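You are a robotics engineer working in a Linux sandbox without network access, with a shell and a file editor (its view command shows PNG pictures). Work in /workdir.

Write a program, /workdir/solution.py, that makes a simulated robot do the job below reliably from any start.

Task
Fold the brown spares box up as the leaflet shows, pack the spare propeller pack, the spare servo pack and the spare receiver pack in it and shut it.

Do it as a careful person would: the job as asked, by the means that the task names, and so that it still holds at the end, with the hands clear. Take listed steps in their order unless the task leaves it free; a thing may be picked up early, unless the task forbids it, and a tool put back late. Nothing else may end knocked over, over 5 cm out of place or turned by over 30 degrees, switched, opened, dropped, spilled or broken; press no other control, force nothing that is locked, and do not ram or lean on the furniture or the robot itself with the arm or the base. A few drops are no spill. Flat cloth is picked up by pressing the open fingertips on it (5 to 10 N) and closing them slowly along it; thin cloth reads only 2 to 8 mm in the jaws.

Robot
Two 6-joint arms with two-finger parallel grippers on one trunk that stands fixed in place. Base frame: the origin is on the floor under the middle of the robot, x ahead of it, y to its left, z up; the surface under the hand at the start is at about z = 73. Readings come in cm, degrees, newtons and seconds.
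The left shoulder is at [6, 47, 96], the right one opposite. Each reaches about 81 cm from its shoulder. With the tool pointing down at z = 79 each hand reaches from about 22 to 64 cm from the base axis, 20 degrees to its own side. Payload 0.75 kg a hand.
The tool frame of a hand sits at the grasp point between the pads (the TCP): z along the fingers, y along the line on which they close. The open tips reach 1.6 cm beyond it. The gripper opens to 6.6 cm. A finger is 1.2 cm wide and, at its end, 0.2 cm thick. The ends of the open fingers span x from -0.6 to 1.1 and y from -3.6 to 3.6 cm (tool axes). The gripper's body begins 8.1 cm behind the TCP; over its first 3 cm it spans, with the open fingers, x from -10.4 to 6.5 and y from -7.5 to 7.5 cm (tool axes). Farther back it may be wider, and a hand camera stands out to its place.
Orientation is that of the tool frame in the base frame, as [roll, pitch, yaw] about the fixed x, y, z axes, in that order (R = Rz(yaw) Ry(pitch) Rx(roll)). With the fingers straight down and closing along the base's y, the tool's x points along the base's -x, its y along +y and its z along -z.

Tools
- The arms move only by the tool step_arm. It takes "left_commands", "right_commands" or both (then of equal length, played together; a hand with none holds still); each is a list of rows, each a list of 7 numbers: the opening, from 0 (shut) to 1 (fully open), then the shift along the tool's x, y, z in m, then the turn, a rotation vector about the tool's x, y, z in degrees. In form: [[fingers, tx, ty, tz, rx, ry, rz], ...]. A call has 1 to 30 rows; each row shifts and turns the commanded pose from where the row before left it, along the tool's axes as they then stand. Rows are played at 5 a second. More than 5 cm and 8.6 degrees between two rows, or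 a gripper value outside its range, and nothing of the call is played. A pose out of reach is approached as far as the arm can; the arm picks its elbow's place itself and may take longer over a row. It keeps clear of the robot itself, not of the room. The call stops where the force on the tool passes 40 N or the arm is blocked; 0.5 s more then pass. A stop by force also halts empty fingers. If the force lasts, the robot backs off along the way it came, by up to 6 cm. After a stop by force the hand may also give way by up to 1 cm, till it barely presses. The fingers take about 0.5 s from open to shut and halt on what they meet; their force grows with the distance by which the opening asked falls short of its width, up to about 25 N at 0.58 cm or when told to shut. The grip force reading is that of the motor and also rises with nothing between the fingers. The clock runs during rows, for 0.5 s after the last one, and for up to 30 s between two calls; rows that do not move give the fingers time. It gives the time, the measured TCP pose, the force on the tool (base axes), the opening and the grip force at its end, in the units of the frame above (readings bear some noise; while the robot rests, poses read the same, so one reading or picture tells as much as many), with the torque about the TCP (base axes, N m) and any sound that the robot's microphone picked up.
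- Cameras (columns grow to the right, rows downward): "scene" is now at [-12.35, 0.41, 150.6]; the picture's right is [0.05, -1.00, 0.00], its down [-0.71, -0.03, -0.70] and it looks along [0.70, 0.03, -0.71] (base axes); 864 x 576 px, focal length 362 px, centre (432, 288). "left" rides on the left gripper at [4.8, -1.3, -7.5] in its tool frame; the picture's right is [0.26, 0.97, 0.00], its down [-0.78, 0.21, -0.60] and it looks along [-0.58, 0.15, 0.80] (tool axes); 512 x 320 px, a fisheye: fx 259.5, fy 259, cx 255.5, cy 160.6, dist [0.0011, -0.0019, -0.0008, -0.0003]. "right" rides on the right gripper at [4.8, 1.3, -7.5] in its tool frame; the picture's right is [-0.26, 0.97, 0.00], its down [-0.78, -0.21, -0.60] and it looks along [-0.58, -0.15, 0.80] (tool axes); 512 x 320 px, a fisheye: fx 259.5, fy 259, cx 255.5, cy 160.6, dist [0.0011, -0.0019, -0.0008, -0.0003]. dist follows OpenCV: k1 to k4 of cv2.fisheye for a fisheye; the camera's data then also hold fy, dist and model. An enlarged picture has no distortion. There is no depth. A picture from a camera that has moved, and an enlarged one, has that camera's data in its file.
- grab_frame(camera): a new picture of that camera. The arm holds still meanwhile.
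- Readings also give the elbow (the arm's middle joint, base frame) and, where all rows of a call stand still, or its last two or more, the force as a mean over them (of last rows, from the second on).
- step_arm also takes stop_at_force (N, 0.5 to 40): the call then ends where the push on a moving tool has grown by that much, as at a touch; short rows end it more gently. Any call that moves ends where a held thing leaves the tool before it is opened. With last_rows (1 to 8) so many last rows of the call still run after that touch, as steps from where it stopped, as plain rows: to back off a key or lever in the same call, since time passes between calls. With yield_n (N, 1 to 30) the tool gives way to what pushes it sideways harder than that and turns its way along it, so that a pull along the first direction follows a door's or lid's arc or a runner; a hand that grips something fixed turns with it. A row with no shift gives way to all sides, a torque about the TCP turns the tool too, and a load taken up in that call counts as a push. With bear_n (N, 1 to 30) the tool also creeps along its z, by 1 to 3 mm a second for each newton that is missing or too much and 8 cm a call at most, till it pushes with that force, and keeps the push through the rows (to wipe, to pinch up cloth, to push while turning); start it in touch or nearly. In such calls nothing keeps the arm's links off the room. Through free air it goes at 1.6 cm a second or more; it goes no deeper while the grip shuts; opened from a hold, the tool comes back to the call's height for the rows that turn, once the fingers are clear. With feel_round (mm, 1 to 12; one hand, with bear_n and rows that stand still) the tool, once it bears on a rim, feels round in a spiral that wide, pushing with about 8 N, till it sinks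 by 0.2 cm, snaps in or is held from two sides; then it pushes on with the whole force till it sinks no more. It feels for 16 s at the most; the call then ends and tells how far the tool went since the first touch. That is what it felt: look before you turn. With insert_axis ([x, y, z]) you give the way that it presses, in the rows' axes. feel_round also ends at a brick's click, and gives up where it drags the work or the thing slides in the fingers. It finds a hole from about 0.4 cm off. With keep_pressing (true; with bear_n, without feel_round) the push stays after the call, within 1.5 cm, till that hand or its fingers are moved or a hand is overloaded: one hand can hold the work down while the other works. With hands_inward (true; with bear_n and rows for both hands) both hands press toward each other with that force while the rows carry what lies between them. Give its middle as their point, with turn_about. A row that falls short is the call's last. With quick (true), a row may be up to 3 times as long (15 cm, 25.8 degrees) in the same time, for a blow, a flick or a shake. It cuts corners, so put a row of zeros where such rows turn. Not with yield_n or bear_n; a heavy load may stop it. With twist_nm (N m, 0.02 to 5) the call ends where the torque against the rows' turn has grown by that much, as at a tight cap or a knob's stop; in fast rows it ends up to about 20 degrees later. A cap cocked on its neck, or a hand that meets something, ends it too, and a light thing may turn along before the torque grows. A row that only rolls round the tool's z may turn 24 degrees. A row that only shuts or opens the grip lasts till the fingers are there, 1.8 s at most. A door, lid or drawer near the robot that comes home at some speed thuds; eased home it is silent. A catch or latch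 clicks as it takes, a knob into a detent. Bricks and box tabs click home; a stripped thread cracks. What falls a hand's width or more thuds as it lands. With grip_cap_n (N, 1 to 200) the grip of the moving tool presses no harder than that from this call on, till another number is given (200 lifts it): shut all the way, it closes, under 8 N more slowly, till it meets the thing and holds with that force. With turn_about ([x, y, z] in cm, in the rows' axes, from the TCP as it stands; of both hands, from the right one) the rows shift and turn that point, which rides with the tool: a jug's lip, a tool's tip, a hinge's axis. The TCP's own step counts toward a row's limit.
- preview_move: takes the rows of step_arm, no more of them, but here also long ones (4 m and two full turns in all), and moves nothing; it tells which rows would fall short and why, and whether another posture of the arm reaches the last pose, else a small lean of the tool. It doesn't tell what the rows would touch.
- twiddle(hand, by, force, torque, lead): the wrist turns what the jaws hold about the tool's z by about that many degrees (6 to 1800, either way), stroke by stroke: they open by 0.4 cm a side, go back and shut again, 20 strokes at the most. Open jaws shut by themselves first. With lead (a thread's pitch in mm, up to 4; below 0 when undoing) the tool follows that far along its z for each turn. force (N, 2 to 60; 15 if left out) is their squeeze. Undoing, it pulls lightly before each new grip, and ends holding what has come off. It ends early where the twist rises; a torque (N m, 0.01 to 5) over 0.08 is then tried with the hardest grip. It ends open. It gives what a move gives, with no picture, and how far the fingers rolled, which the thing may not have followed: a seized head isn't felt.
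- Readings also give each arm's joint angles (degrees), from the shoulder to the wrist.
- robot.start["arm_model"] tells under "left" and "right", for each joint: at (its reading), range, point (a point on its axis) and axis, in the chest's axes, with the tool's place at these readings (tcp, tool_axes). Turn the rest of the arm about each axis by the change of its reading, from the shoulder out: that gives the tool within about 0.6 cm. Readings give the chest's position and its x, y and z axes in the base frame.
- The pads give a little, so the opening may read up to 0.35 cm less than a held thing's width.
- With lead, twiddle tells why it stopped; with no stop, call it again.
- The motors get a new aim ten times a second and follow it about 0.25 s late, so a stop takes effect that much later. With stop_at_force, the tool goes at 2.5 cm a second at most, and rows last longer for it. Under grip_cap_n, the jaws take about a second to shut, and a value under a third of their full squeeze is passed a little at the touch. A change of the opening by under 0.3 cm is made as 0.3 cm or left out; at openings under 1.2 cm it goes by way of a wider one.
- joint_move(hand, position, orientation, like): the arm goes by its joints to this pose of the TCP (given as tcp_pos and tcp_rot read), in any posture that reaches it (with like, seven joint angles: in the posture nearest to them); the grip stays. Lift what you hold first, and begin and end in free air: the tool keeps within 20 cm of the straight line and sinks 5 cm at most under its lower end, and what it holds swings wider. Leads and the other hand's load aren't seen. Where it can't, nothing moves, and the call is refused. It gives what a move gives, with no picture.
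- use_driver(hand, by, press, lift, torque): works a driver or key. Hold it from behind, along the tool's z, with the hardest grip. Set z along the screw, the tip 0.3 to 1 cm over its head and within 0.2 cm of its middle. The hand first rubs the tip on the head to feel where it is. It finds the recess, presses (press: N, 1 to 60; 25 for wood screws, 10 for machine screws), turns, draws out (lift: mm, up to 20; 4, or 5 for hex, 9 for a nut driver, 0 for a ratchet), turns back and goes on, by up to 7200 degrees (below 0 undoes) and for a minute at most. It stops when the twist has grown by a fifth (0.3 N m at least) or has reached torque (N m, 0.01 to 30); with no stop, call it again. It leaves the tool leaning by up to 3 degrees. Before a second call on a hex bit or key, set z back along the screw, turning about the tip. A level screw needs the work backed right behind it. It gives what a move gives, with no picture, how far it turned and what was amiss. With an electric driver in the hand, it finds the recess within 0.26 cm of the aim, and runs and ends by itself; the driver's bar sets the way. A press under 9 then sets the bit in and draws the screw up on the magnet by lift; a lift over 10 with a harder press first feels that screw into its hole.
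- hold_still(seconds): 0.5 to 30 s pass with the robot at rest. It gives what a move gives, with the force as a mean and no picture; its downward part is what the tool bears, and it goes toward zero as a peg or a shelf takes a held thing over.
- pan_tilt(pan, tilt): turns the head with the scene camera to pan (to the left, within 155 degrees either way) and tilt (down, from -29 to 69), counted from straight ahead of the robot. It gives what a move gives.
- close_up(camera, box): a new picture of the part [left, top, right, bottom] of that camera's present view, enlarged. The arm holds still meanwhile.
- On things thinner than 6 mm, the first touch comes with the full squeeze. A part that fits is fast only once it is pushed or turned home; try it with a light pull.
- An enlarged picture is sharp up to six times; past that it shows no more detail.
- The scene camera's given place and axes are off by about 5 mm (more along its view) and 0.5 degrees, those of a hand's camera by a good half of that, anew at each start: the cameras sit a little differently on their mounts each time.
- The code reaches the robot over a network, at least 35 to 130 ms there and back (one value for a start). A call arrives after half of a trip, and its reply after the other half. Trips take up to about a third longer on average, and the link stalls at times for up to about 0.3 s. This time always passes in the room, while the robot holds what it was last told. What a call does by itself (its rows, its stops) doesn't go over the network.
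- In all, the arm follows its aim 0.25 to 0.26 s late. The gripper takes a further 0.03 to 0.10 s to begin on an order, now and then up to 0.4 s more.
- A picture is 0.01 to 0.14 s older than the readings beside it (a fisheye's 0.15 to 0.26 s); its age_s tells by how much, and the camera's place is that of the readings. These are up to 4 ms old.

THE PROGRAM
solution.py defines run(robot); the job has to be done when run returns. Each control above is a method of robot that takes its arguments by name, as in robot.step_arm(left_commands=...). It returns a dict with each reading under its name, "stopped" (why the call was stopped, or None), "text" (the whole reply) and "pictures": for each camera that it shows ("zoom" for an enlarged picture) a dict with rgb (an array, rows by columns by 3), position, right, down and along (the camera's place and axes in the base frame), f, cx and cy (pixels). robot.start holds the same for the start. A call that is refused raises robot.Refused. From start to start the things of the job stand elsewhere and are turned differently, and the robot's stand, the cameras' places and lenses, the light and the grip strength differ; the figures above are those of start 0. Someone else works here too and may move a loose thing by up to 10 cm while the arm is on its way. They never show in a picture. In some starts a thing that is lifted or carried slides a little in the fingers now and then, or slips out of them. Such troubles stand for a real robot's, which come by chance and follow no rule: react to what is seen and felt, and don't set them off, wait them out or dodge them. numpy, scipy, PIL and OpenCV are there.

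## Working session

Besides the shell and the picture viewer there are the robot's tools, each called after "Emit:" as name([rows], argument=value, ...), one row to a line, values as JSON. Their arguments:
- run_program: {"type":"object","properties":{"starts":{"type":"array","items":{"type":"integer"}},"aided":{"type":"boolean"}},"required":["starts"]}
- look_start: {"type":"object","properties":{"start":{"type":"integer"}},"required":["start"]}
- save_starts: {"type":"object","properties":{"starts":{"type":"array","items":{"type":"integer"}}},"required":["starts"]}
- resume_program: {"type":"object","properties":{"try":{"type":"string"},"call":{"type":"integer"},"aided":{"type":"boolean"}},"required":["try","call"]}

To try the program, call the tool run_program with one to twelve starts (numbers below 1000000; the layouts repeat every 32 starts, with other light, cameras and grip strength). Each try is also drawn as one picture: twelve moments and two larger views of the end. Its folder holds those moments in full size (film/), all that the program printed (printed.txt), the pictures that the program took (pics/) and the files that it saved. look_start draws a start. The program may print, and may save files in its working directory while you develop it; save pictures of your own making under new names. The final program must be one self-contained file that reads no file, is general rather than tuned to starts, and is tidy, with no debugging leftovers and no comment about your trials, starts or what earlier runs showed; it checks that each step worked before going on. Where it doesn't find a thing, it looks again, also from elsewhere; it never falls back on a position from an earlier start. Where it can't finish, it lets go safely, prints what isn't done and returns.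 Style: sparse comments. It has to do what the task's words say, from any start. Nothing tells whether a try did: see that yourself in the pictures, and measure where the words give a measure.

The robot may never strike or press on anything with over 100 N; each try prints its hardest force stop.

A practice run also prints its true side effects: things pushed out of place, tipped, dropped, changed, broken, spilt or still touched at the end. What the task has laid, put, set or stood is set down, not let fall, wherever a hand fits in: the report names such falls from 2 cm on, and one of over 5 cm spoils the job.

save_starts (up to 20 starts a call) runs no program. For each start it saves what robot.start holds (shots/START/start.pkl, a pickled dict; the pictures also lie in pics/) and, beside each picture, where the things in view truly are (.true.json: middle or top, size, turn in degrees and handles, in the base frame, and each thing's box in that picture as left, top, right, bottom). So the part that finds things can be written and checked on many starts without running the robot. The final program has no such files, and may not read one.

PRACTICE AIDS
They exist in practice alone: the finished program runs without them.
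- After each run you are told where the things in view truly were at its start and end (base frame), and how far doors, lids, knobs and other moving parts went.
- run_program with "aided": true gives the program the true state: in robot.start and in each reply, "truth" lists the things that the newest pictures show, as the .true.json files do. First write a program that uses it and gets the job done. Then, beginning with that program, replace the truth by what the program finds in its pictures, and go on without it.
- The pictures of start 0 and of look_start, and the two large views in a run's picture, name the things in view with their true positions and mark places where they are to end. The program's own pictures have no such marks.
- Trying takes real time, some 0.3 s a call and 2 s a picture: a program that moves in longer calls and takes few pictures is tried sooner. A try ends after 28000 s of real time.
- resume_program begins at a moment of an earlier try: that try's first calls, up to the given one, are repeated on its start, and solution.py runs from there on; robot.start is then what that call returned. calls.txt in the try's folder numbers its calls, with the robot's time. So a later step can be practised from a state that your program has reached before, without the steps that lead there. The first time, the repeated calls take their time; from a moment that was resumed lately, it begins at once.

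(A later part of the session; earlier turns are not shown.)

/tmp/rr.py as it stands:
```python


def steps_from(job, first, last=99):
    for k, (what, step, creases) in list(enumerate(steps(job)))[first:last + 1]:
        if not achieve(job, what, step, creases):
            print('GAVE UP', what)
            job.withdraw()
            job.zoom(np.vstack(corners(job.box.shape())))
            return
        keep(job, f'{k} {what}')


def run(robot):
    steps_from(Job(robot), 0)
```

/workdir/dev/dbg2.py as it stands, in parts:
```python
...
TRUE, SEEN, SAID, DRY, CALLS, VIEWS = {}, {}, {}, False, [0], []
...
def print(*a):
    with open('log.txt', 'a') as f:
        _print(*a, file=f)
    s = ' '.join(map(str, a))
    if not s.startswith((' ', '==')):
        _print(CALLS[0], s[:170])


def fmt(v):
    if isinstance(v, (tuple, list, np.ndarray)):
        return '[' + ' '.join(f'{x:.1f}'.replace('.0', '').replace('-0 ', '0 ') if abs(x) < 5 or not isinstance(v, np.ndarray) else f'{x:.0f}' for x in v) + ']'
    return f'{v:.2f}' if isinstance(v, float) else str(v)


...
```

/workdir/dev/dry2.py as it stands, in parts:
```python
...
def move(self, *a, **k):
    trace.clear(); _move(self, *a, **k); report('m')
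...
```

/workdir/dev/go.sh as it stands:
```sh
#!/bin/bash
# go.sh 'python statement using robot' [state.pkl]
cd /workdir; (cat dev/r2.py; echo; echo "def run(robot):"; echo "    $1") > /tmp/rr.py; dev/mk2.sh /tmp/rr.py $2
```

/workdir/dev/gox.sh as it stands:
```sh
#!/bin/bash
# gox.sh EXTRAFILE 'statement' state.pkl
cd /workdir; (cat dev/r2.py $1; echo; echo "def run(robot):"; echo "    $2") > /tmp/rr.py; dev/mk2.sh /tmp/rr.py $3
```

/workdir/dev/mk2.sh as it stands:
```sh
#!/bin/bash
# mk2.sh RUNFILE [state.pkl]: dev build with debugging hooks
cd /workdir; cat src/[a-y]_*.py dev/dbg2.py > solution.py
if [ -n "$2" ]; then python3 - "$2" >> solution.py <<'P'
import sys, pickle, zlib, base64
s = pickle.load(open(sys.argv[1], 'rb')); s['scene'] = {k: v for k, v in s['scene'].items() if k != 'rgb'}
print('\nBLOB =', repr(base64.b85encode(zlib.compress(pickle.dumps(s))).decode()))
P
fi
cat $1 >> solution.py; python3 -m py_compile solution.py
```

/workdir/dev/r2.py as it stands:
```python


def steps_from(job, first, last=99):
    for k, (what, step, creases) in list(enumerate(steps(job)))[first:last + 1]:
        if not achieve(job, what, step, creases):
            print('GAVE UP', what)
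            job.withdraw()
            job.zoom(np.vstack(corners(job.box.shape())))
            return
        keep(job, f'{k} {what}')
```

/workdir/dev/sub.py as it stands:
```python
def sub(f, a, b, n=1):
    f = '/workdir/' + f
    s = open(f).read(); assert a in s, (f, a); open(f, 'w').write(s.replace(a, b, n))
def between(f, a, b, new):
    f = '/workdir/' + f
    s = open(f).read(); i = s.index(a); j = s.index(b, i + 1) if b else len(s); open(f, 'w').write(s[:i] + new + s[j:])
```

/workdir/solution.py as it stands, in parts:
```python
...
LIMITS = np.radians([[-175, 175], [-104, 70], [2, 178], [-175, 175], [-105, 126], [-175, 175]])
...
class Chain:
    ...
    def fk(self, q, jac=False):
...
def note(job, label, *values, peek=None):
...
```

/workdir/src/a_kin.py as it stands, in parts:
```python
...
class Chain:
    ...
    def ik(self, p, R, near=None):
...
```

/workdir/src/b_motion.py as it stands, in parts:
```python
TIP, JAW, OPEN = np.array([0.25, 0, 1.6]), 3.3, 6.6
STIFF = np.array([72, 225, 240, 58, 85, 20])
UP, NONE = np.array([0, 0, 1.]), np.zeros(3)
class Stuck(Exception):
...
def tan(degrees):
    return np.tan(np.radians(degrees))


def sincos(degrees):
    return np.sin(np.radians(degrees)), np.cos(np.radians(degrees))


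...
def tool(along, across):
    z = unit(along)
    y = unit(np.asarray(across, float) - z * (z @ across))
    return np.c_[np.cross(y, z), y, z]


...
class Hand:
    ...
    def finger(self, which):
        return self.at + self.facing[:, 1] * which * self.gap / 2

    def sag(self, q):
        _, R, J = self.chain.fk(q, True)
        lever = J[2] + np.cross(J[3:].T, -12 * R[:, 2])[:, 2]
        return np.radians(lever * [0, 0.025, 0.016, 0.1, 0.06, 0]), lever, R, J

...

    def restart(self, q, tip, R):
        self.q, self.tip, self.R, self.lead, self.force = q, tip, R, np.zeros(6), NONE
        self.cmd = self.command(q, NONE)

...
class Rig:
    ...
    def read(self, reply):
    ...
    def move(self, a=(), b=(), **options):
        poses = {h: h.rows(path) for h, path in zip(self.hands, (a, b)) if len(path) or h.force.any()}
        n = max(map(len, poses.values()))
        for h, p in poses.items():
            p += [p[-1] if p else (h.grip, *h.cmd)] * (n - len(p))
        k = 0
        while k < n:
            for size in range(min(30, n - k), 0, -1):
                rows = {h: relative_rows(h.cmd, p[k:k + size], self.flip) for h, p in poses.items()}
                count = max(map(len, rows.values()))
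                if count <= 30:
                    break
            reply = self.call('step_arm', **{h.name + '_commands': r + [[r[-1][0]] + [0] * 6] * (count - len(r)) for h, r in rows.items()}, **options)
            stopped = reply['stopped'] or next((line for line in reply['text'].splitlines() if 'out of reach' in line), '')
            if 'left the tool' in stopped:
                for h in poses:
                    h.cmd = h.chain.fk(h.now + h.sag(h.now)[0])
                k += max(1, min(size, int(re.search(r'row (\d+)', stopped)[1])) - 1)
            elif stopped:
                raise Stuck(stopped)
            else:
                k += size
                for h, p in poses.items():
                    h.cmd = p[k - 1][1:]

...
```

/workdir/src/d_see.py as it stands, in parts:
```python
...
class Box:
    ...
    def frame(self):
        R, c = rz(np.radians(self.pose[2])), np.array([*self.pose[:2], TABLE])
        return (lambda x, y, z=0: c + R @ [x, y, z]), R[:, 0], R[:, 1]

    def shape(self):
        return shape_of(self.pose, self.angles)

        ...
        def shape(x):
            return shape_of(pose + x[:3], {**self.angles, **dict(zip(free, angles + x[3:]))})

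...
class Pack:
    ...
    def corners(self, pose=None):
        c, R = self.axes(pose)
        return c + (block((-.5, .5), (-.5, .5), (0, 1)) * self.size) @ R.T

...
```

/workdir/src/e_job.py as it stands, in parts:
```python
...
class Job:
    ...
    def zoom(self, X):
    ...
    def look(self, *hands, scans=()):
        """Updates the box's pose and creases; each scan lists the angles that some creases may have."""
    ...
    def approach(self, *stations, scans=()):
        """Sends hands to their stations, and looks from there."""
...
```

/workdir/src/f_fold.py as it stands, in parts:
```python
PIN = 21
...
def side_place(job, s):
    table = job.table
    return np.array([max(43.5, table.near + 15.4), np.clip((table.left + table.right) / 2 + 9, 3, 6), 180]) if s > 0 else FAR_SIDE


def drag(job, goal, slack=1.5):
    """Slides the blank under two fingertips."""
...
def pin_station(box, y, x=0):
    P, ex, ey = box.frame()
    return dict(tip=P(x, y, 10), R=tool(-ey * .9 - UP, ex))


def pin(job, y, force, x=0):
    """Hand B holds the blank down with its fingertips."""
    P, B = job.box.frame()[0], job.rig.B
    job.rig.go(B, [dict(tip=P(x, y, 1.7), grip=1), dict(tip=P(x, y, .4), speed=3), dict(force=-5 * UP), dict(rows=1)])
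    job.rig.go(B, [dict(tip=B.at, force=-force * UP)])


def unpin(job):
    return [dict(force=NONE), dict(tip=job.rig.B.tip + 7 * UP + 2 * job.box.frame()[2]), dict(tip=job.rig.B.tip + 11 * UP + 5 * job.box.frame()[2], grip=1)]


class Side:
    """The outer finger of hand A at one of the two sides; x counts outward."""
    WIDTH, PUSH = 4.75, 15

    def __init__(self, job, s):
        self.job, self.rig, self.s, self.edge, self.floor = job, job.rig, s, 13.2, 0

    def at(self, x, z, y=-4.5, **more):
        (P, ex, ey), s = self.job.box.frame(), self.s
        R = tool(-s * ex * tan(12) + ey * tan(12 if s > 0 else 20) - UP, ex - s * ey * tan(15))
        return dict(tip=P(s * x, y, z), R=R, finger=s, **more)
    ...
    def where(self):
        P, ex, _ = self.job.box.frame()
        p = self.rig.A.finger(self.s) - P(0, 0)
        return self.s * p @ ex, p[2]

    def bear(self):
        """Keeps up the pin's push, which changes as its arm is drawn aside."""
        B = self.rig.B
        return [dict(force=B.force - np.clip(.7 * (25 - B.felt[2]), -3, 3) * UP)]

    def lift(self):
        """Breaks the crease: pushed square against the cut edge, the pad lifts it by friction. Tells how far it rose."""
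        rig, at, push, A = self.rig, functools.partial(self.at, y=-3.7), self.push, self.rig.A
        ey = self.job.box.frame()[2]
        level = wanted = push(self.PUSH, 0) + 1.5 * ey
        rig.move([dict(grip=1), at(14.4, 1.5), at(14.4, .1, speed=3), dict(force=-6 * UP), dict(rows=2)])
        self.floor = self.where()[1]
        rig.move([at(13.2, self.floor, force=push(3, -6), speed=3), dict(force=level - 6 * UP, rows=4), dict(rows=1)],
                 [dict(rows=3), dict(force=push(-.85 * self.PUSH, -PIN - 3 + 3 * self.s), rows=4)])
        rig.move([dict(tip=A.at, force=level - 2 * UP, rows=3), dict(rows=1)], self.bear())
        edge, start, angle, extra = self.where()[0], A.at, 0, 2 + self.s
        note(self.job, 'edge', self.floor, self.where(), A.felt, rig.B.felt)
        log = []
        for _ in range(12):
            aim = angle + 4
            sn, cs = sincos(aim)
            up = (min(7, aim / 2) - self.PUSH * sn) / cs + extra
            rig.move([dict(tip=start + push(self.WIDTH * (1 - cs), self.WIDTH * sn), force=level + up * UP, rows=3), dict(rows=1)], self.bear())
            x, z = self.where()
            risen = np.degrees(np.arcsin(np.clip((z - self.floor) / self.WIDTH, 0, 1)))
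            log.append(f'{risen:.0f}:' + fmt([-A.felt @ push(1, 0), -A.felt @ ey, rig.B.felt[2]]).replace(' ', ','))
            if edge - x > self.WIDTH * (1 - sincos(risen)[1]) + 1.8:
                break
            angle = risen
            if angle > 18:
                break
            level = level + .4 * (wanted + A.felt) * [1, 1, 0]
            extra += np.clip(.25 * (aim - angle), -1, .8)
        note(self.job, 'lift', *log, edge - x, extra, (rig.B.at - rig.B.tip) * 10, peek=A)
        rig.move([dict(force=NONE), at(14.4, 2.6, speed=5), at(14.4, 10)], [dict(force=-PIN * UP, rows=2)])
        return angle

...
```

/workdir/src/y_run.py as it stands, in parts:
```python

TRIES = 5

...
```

```bash
cd /workdir && python3 - <<'E'
s=open('dev/x_lift.py').read()
s='''

def pressing(h, which=0, lead=1):
    sag, lever, R, J = h.sag(h.now)
    band = np.radians([0.27, 0.014 * abs(lever[1]), 0.34, 0.12, 0.15, 0.12]) + .001
    Jt = J[:3] + np.cross(J[3:].T, R @ (TIP + [0, which * h.gap / 2, 0])).T
    lag = h.chain.ik(*h.cmd, h.now) - sag - lead * h.lead - h.now
    F = np.linalg.lstsq(Jt.T / 100 / (band * STIFF)[:, None], lag / band, rcond=None)[0]
    return F, (lag + lead * h.lead - Jt.T @ F / 100 / STIFF) / band


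def xlift(job, s, ya=-3.7, yb=-.7, lat=1.5, share=.85, N=15, top=18, gain=.4, lean=12, yaw=15, side_lean=None, air=False, own=False):
    rig, box, A, B = job.rig, job.box, job.rig.A, job.rig.B
    side = Side(job, s)

    def at(x, z, **more):
        (P, ex, ey) = box.frame()
        R = tool(-s * ex * tan(lean) + ey * tan(side_lean or (12 if s > 0 else 20)) - UP, ex - s * ey * tan(yaw))
        return dict(tip=P(s * x, ya, z), R=R, finger=s, **more)
    push = side.push
    drag(job, side_place(job, s), 2.5)
    job.approach((A, at(14.4, 10)), (B, pin_station(box, yb, s)))
    P, ex, ey = box.frame()

    def truth():
        job.zoom(np.vstack(corners(box.shape())))
        c, f = np.array(TRUE['brown spares box']['centre'][:2]), np.array(TRUE['brown spares box lid flap']['centre'][:2])
        name = 'right side' if s * rig.flip[1, 1] > 0 else 'left side'
        return c, np.degrees(np.arctan2(*(f - c)[::-1])), TRUE['brown spares box ' + name]['now']
    c0, w0, _ = truth()
    print(' #', dict(ya=ya, yb=yb, lat=lat, share=share, N=N, gain=gain, lean=lean, yaw=yaw))
    ax = np.array([push(1, 0), ey, UP])

    def tell(label):
        c, w, a = truth()
        x, z = side.where()
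        F, res = pressing(A, s)
        print(f'  {label} a={a:.1f} creep={10 * (z - side.floor - 4.75 * sincos(a)[0]):.1f} x={x:.2f} y={(A.finger(s) - P(0, ya)) @ ey * 10:.1f} ff={fmt(ax @ A.force)} read={fmt(ax @ -A.felt)} own={fmt(ax @ F)} {fmt(res)} blank={fmt((c - c0) * 10)} {w - w0:.1f} B={fmt(ax @ -B.felt)} {fmt(ax @ pressing(B)[0])}')
    if air:
        rig.move([dict(grip=1), at(14.4, 3), dict(rows=2)])
        tell('down')
        rig.move([at(13.4, 3, speed=3), dict(rows=2)])
        tell('in')
        for k in (1, 2, 3):
            rig.move([at(13.4 - .03 * k, 3 + .35 * k, rows=3), dict(rows=1)])
            tell('up')
    pin(job, yb, PIN, s)
    level = wanted = push(N, 0) + lat * ey
    rig.move([dict(grip=1), at(14.4, 1.5), at(14.4, .1, speed=3), dict(force=-6 * UP), dict(rows=2)])
    side.floor = side.where()[1]
    tell('floor')
    rig.move([at(13.2, side.floor, force=push(3, -6), speed=3), dict(force=level - 6 * UP, rows=4), dict(rows=1)],
             [dict(rows=3), dict(force=push(-share * N, -PIN - 3 + 3 * s), rows=4)])
    tell('push')
    rig.move([dict(tip=A.at, force=level - 2 * UP, rows=3), dict(rows=1)], side.bear())
    tell('ease')
    edge, start, angle, extra = side.where()[0], A.at, 0, 2 + s
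    for _ in range(12):
        aim = angle + 4
        sn, cs = sincos(aim)
        up = (min(7, aim / 2) - N * sn) / cs + extra
        rig.move([dict(tip=start + push(4.75 * (1 - cs), 4.75 * sn), force=level + up * UP, rows=3), dict(rows=1)], side.bear())
        x, z = side.where()
        tell(f'{aim:.0f}')
        risen = np.degrees(np.arcsin(np.clip((z - side.floor) / 4.75, 0, 1)))
        if edge - x > 4.75 * (1 - sincos(risen)[1]) + 1.8:
            break
        angle = risen
        if angle > top:
            break
        level = level + gain * (wanted - (pressing(A, s)[0] if own else -A.felt)) * [1, 1, 0]
        extra += np.clip(.25 * (aim - angle), -1, .8)
    rig.move([dict(force=NONE), at(14.4, 2.6, speed=5), at(14.4, 10)], [dict(force=-PIN * UP, rows=2)])
    rig.move([], unpin(job))
    job.look()
'''
open('dev/x_lift.py','w').write(s)
E
ls runs/084_start5/*.pkl; dev/gox.sh dev/x_lift.py 'job = resume(robot, BLOB); drag(job, FAR_SIDE); xlift(job, -1, air=True, top=10); xlift(job, -1)' runs/084_start5/state_176.pkl
```

```text
runs/084_start5/looks.pkl
runs/084_start5/state_176.pkl
runs/084_start5/state_67.pkl
runs/084_start5/state_94.pkl
```

Emit:
resume_program(try="084_start5", call=176, aided=true)

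```text
start 5: the program ran to its end; ended at 345 s after 72 calls; force stops 0; side effects: none; picture: runs/085_start5/film.png
truly, at the start (base frame, cm): brown spares box middle [47.0, 7.8, 73.1], turned 153.0 degrees; spare propeller pack middle [55.0, -29.5, 73.9], turned 85.0 degrees; brown spares box inside top [46.9, 7.6, 73.3], turned 153.0 degrees; spare servo pack middle [43.6, 37.8, 74.0], turned -170.0 degrees; spare receiver pack middle [34.1, 28.4, 74.0], turned 25.0 degrees; brown spares box right front ear middle [42.6, 23.2, 73.1], turned to -0.0 degrees (shut 90.0, open 0.0); brown spares box right lid wing middle [27.6, -8.0, 73.1], turned to 0.0 degrees (shut 90.0, open 0.0); brown spares box inner wall middle [54.7, 22.8, 73.1], turned to 0.0 degrees (shut 90.0, open 0.0); brown spares box right back ear middle [32.0, 2.6, 73.1], turned to 0.0 degrees (shut 90.0, open 0.0); brown spares box wall top middle [53.5, 20.4, 73.1], turned to -0.0 degrees (shut 90.0, open 0.0); brown spares box lid middle [36.7, -12.3, 73.1], turned to 0.0 degrees (shut 90.0, open 0.0); brown spares box front wall middle [52.3, 18.0, 73.1], turned to -0.0 degrees (shut 90.0, open 0.0); brown spares box back wall middle [41.7, -2.5, 73.1], turned to -0.0 degrees (shut 90.0, open 0.0); brown spares box lid flap middle [31.9, -21.6, 73.1], turned to 0.0 degrees (shut 90.0, open 0.0); brown spares box right side middle [37.2, 12.8, 73.1], turned to 0.0 degrees (shut 90.0, open 0.0); brown spares box left lid wing middle [45.5, -17.1, 73.1], turned to 0.0 degrees (shut 90.0, open 0.0)
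truly, at the end (base frame, cm): brown spares box middle [37.2, 3.5, 73.1], turned 180.0 degrees; spare propeller pack middle [56.8, -30.3, 73.9], turned 46.0 degrees; brown spares box inside top [37.2, 3.3, 73.3], turned 180.0 degrees; spare servo pack middle [43.6, 37.8, 74.0], turned -170.0 degrees; spare receiver pack middle [33.6, 33.5, 74.0], turned 90.0 degrees; brown spares box left side middle [48.2, 3.4, 73.5], turned to 7.7 degrees (shut 90.0, open 0.0); brown spares box left front ear middle [48.3, 15.1, 73.5], turned to 0.2 degrees (shut 90.0, open 0.0); brown spares box back wall middle [37.1, -8.0, 73.2], turned to 0.0 degrees (shut 90.0, open 0.0); brown spares box right side middle [28.4, 3.5, 75.5], turned to 87.6 degrees (shut 90.0, open 0.0); brown spares box right back ear middle [27.4, -7.8, 75.5], turned to -20.6 degrees (shut 90.0, open 0.0); brown spares box left back ear middle [48.1, -8.1, 73.5], turned to 0.1 degrees (shut 90.0, open 0.0); brown spares box front wall middle [37.3, 15.0, 73.2], turned to 0.0 degrees (shut 90.0, open 0.0); brown spares box wall top middle [37.3, 17.7, 73.2], turned to -0.0 degrees (shut 90.0, open 0.0); brown spares box inner wall middle [37.3, 20.3, 73.2], turned to -0.0 degrees (shut 90.0, open 0.0); brown spares box lid middle [37.0, -19.0, 73.2], turned to -0.0 degrees (shut 90.0, open 0.0); brown spares box right front ear middle [27.5, 15.1, 75.5], turned to -20.6 degrees (shut 90.0, open 0.0)
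truly, parts that move: brown spares box right front ear turns from 90 (shut) to 0 (open) degrees: -0 at the start, -43.9 to -0 on the way, -20.6 at the end; brown spares box right lid wing turns from 90 (shut) to 0 (open) degrees: 0 at the start, 0 to 0.5 on the way, 0.5 at the end; brown spares box inner wall turns from 90 (shut) to 0 (open) degrees: 0 at the start, 0 to 0 on the way, -0 at the end; brown spares box right back ear turns from 90 (shut) to 0 (open) degrees: 0 at the start, -43.8 to 0.1 on the way, -20.6 at the end; brown spares box wall top turns from 90 (shut) to 0 (open) degrees: -0 at the start, -0 to -0 on the way, -0 at the end; brown spares box lid turns from 90 (shut) to 0 (open) degrees: 0 at the start, -0.2 to 0 on the way, -0 at the end; brown spares box front wall turns from 90 (shut) to 0 (open) degrees: -0 at the start, -0 to 0.3 on the way, 0 at the end; brown spares box back wall turns from 90 (shut) to 0 (open) degrees: -0 at the start, -0 to 0.1 on the way, 0 at the end
```

```bash
cd /workdir && cat $(ls -d runs/*/ | tail -1)log.txt | cut -c1-260
```

```text
 181 look 45.3,6.4,175 e[0.3 -0.6 -0.1] q0.86 rs=88 rfe=-21 rbe=-21(-2)
 183 drag [-4 -0.8 -0.1] [7 0.5 9] [-1.1 -0.6 -0.1] [6 3 7] 
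 185 look 38.8,3.2,178 e[0.2 -0.6 -0.3] q0.85 
 192 drag [-3.2 0 -0.2] [7 0.7 8] [-0.8 -1.2 0.4] [4.7 3.4 5] 
 194 look 37.2,2.6,179 e[0.2 -0.5 -0.7] q0.94 
 # {'ya': -3.7, 'yb': -0.7, 'lat': 1.5, 'share': 0.85, 'N': 15, 'gain': 0.4, 'lean': 12, 'yaw': 15}
  down a=0.2 creep=30.7 x=14.18 y=2.3 ff=[0 0 0] read=[0.5 -0.9 -1.6] own=[-0.2 -0.5 2.3] [0.5 1.5 0.6 -0.3 0.2 2.4] blank=[0 0] 0.0 B=[-1.9 -2.3 -1.5] [0.8 0.7 1.3]
  in a=0.2 creep=28.4 x=13.32 y=0.1 ff=[0 0 0] read=[9 -6 2.8] own=[1.8 -2 1.4] [-1.2 -0.8 -0.2 0.1 -0.3 1.3] blank=[0 0] 0.0 B=[-1.5 -2.3 -1.3] [0.8 0.8 0.6]
  up a=0.2 creep=32.1 x=13.19 y=-0.1 ff=[0 0 0] read=[8 -5 3.6] own=[0.2 -0.7 -0.2] [-1.3 -1 -0.1 0.7 0.4 -1.5] blank=[0 0] 0.0 B=[-2 -2.6 -1.6] [0.8 0.8 0.6]
  up a=0.2 creep=35.0 x=13.20 y=-0.4 ff=[0 0 0] read=[7 -4.5 3.3] own=[-0.1 -0.4 -1.1] [-1.3 -1.2 -0 1.1 0.5 -1.3] blank=[0 0] 0.0 B=[-1.1 -1.6 -1.3] [0.8 0.8 0.6]
  up a=0.2 creep=38.1 x=13.12 y=-0.7 ff=[0 0 0] read=[5 -3.1 2.3] own=[-0.1 -0.2 -0.8] [-1.2 -1.2 0.2 1 0.5 -1.2] blank=[0 0] 0.0 B=[-1.8 -0.6 -1.7] [0.8 1.2 0.7]
  floor a=0.2 creep=-0.2 x=14.47 y=0.5 ff=[0 0 -6] read=[-8 5 -10] own=[-0.7 0.5 -10] [0.4 0.2 -1 -0.1 -0.7 0.7] blank=[1 2] -0.2 B=[-0.1 0.4 -15] [-2.5 -4.3 -17]
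  push a=0.3 creep=-0.2 x=13.49 y=-2.9 ff=[15 1.5 -6] read=[19 1.5 -0.1] own=[17 0.2 -4.2] [-1.4 -0.5 -0.8 0.4 -0.2 1.4] blank=[0 2] 0.0 B=[-15 0.3 -23] [-15 -3.7 -24]
  ease a=2.9 creep=-0.3 x=13.49 y=-3.0 ff=[15 1.5 -2] read=[8 7 -0.1] own=[15 1.5 -0.5] [0.9 0.7 -1.5 0.2 0.8 0.5] blank=[0 1] 0.0 B=[-12 0 -27] [-13 -0.5 -28]
  4 a=9.2 creep=-0.4 x=13.48 y=-2.7 ff=[15 1.5 2] read=[21 -2 4.8] own=[14 2.2 1] [0.9 -0.8 1 0.1 0.2 -1.8] blank=[0 1] 0.0 B=[-15 0.6 -24] [-13 -1.3 -25]
  13 a=20.3 creep=-0.7 x=13.25 y=-3.0 ff=[13 2.9 3.1] read=[20 -2.1 3.4] own=[13 2.4 0.6] [-0.5 -0.8 -0.7 0.6 -0.2 -3] blank=[0 1] 0.0 B=[-13 0.3 -24] [-13 -1.3 -26]
 225 look 37.2,2.8,179 e[0.2 -0.4 -0.7] q0.90 ls=4(-4)
 # {'ya': -3.7, 'yb': -0.7, 'lat': 1.5, 'share': 0.85, 'N': 15, 'gain': 0.4, 'lean': 12, 'yaw': 15}
  floor a=4.5 creep=-3.7 x=14.32 y=1.4 ff=[0 0 -6] read=[-3.8 3.1 -10] own=[1 -1.6 -4.9] [-0.3 1.3 -2.4 0.8 0.4 2.6] blank=[2 3] -0.3 B=[-3.7 -3.4 -22] [-1.6 -2.8 -22]
  push a=4.3 creep=-3.5 x=13.56 y=-1.8 ff=[15 1.5 -6] read=[28 -5 1] own=[18 -0.9 -5] [-1.5 -0.9 -0.8 -0.1 -1.1 -0.4] blank=[2 3] -0.3 B=[-14 -0.1 -28] [-16 -6 -26]
  ease a=4.3 creep=-3.5 x=13.57 y=-1.7 ff=[15 1.5 -2] read=[9 7 -3.2] own=[16 0.1 -1.7] [0.5 0.9 -1.6 0.6 0.1 -0.9] blank=[2 3] -0.3 B=[-12 0.9 -25] [-14 -2.1 -25]
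  4 a=13.5 creep=-3.9 x=13.46 y=-1.7 ff=[15 1.5 2] read=[22 -3.5 2.9] own=[14 2 -1.1] [0.5 -0.7 -1.1 0.7 0.2 -2] blank=[2 3] -0.3 B=[-13 -0.4 -27] [-14 -2 -26]
  13 a=19.5 creep=-4.0 x=13.35 y=-1.5 ff=[12 3.5 3.1] read=[16 2.4 3.9] own=[10 5 -2] [-0.2 -1.7 1.1 0.5 0.1 -1.8] blank=[2 3] -0.3 B=[-13 -0.2 -24] [-14 -3.3 -22]
  18 a=24.3 creep=-3.9 x=13.23 y=-1.4 ff=[12 3.1 1.9] read=[19 -1.4 3.1] own=[10 4.4 -3.3] [-1.2 -1.8 0.9 0.6 -0.1 -2.2] blank=[2 3] -0.3 B=[-14 -0.2 -27] [-14 -3.3 -23]
 248 look 37.4,3.0,179 e[0.2 -0.5 -0.8] q0.79 ls=8(-8)
```

```bash
cd /workdir && python3 - <<'E'
exec(open('/workdir/dev/sub.py').read())
between('src/b_motion.py','    def sag(self, q):','    def restart(', '''    def mechanics(self, q, finger=0):
        """Each joint's sag, the dead band of its friction, and its turn under a newton on the fingertip."""
        _, R, J = self.chain.fk(q, True)
        lever = J[2] + np.cross(J[3:].T, -12 * R[:, 2])[:, 2]
        give = (J[:3].T + np.cross(J[3:].T, R @ (TIP + [0, finger * self.gap / 2, 0]))) / 100 / STIFF[:, None]
        return np.radians(lever * [0, .025, .016, .1, .06, 0]), np.radians([.27, .014 * abs(lever[1]), .34, .12, .15, .12]), give

    def pressure(self, finger=0):
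        """The fingertip's push, from the joints' lag; unlike the force reading, it trusts the joints with little friction."""
        sag, band, give = self.mechanics(self.now, finger)
        lag = self.chain.ik(*self.cmd, self.now) - sag - self.lead - self.now
        return np.linalg.lstsq(give / (band[:, None] + .001), lag / (band + .001), rcond=None)[0]

    def command(self, q, force):
        sag, band, give = self.mechanics(q)
        self.lead = np.clip(self.lead + 4 * (q - self.q), -band, band)
        self.q = q
        aim = q + sag + self.lead + give @ force
        if (aim < LIMITS[:, 0]).any() or (aim > LIMITS[:, 1]).any():
            raise Stuck(f'the {self.name} arm is at the end of a joint')
        return self.chain.fk(aim)

''')
sub('src/b_motion.py','h.sag(h.now)[0]','h.mechanics(h.now)[0]')
sub('src/f_fold.py','WIDTH, PUSH = 4.75, 15','WIDTH, PUSH = 4.75, 16')
sub('src/f_fold.py','push(-.85 * self.PUSH','push(-.65 * self.PUSH')
sub('src/f_fold.py',"level = level + .4 * (wanted + A.felt) * [1, 1, 0]","level = level + .6 * (wanted - A.pressure(self.s)) * [1, 1, 0]")
sub('src/f_fold.py',"fmt([-A.felt @ push(1, 0), -A.felt @ ey, rig.B.felt[2]])","fmt([A.pressure(self.s) @ push(1, 0), A.pressure(self.s) @ ey, A.pressure(self.s)[2], rig.B.pressure()[2]])")
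sub('src/f_fold.py',"note(self.job, 'edge', self.floor, self.where(), A.felt, rig.B.felt)","note(self.job, 'edge', self.floor, self.where(), A.pressure(self.s), rig.B.felt)")
sub('src/f_fold.py',"        edge, start, angle, extra = self.where()[0], A.at, 0, 2 + self.s\n","        edge, start, angle, extra = self.where()[0], A.at, 0, 2 + self.s\n")
E
cat dev/sub.py; grep -n "def mechanics" -A28 src/b_motion.py | head -50; grep -n "\.sag(" -r src dev/*.py | head; dev/go.sh 'steps_from(Job(robot), 0, 3)'; sed -i 's/^TRIES = 5/TRIES = 2/' solution.py
```

```text
def sub(f, a, b, n=1):
    f = '/workdir/' + f
    s = open(f).read(); assert a in s, (f, a); open(f, 'w').write(s.replace(a, b, n))
def between(f, a, b, new):
    f = '/workdir/' + f
    s = open(f).read(); i = s.index(a); j = s.index(b, i + 1) if b else len(s); open(f, 'w').write(s[:i] + new + s[j:])
62:    def mechanics(self, q, finger=0):
63-        """Each joint's sag, the dead band of its friction, and its turn under a newton on the fingertip."""
64-        _, R, J = self.chain.fk(q, True)
65-        lever = J[2] + np.cross(J[3:].T, -12 * R[:, 2])[:, 2]
66-        give = (J[:3].T + np.cross(J[3:].T, R @ (TIP + [0, finger * self.gap / 2, 0]))) / 100 / STIFF[:, None]
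67-        return np.radians(lever * [0, .025, .016, .1, .06, 0]), np.radians([.27, .014 * abs(lever[1]), .34, .12, .15, .12]), give
68-
69-    def pressure(self, finger=0):
70-        """The fingertip's push, from the joints' lag; unlike the force reading, it trusts the joints with little friction."""
71-        sag, band, give = self.mechanics(self.now, finger)
72-        lag = self.chain.ik(*self.cmd, self.now) - sag - self.lead - self.now
73-        return np.linalg.lstsq(give / (band[:, None] + .001), lag / (band + .001), rcond=None)[0]
74-
75-    def command(self, q, force):
76-        sag, band, give = self.mechanics(q)
77-        self.lead = np.clip(self.lead + 4 * (q - self.q), -band, band)
78-        self.q = q
79-        aim = q + sag + self.lead + give @ force
80-        if (aim < LIMITS[:, 0]).any() or (aim > LIMITS[:, 1]).any():
81-            raise Stuck(f'the {self.name} arm is at the end of a joint')
82-        return self.chain.fk(aim)
83-
84-    def restart(self, q, tip, R):
85-        self.q, self.tip, self.R, self.lead, self.force = q, tip, R, np.zeros(6), NONE
86-        self.cmd = self.command(q, NONE)
87-
88-    def rows(self, path):
89-        out = []
90-        for w in path:
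dev/motion.py:49:        return self.chain.fk(q + self.sag(q)[0])
dev/motion.py:52:        sag, lever, R, J = self.sag(q)
dev/x_lift.py:4:    sag, lever, R, J = h.sag(h.now)
```

```bash
cd /workdir && dev/go.sh 'steps_from(Job(robot), 0)'; sed -i 's/^TRIES = 5/TRIES = 3/' solution.py; python3 dev/dry2.py 37,2.5,180 'fold_side(job,-1)' 2>&1 | tail -5
```

```text
STUCK the side does not stand
fold_side(job,-1) | j:hands 3.6 m:hands 2.3 m:low 2.3 m:card 2.2 m:lim 7.1
```

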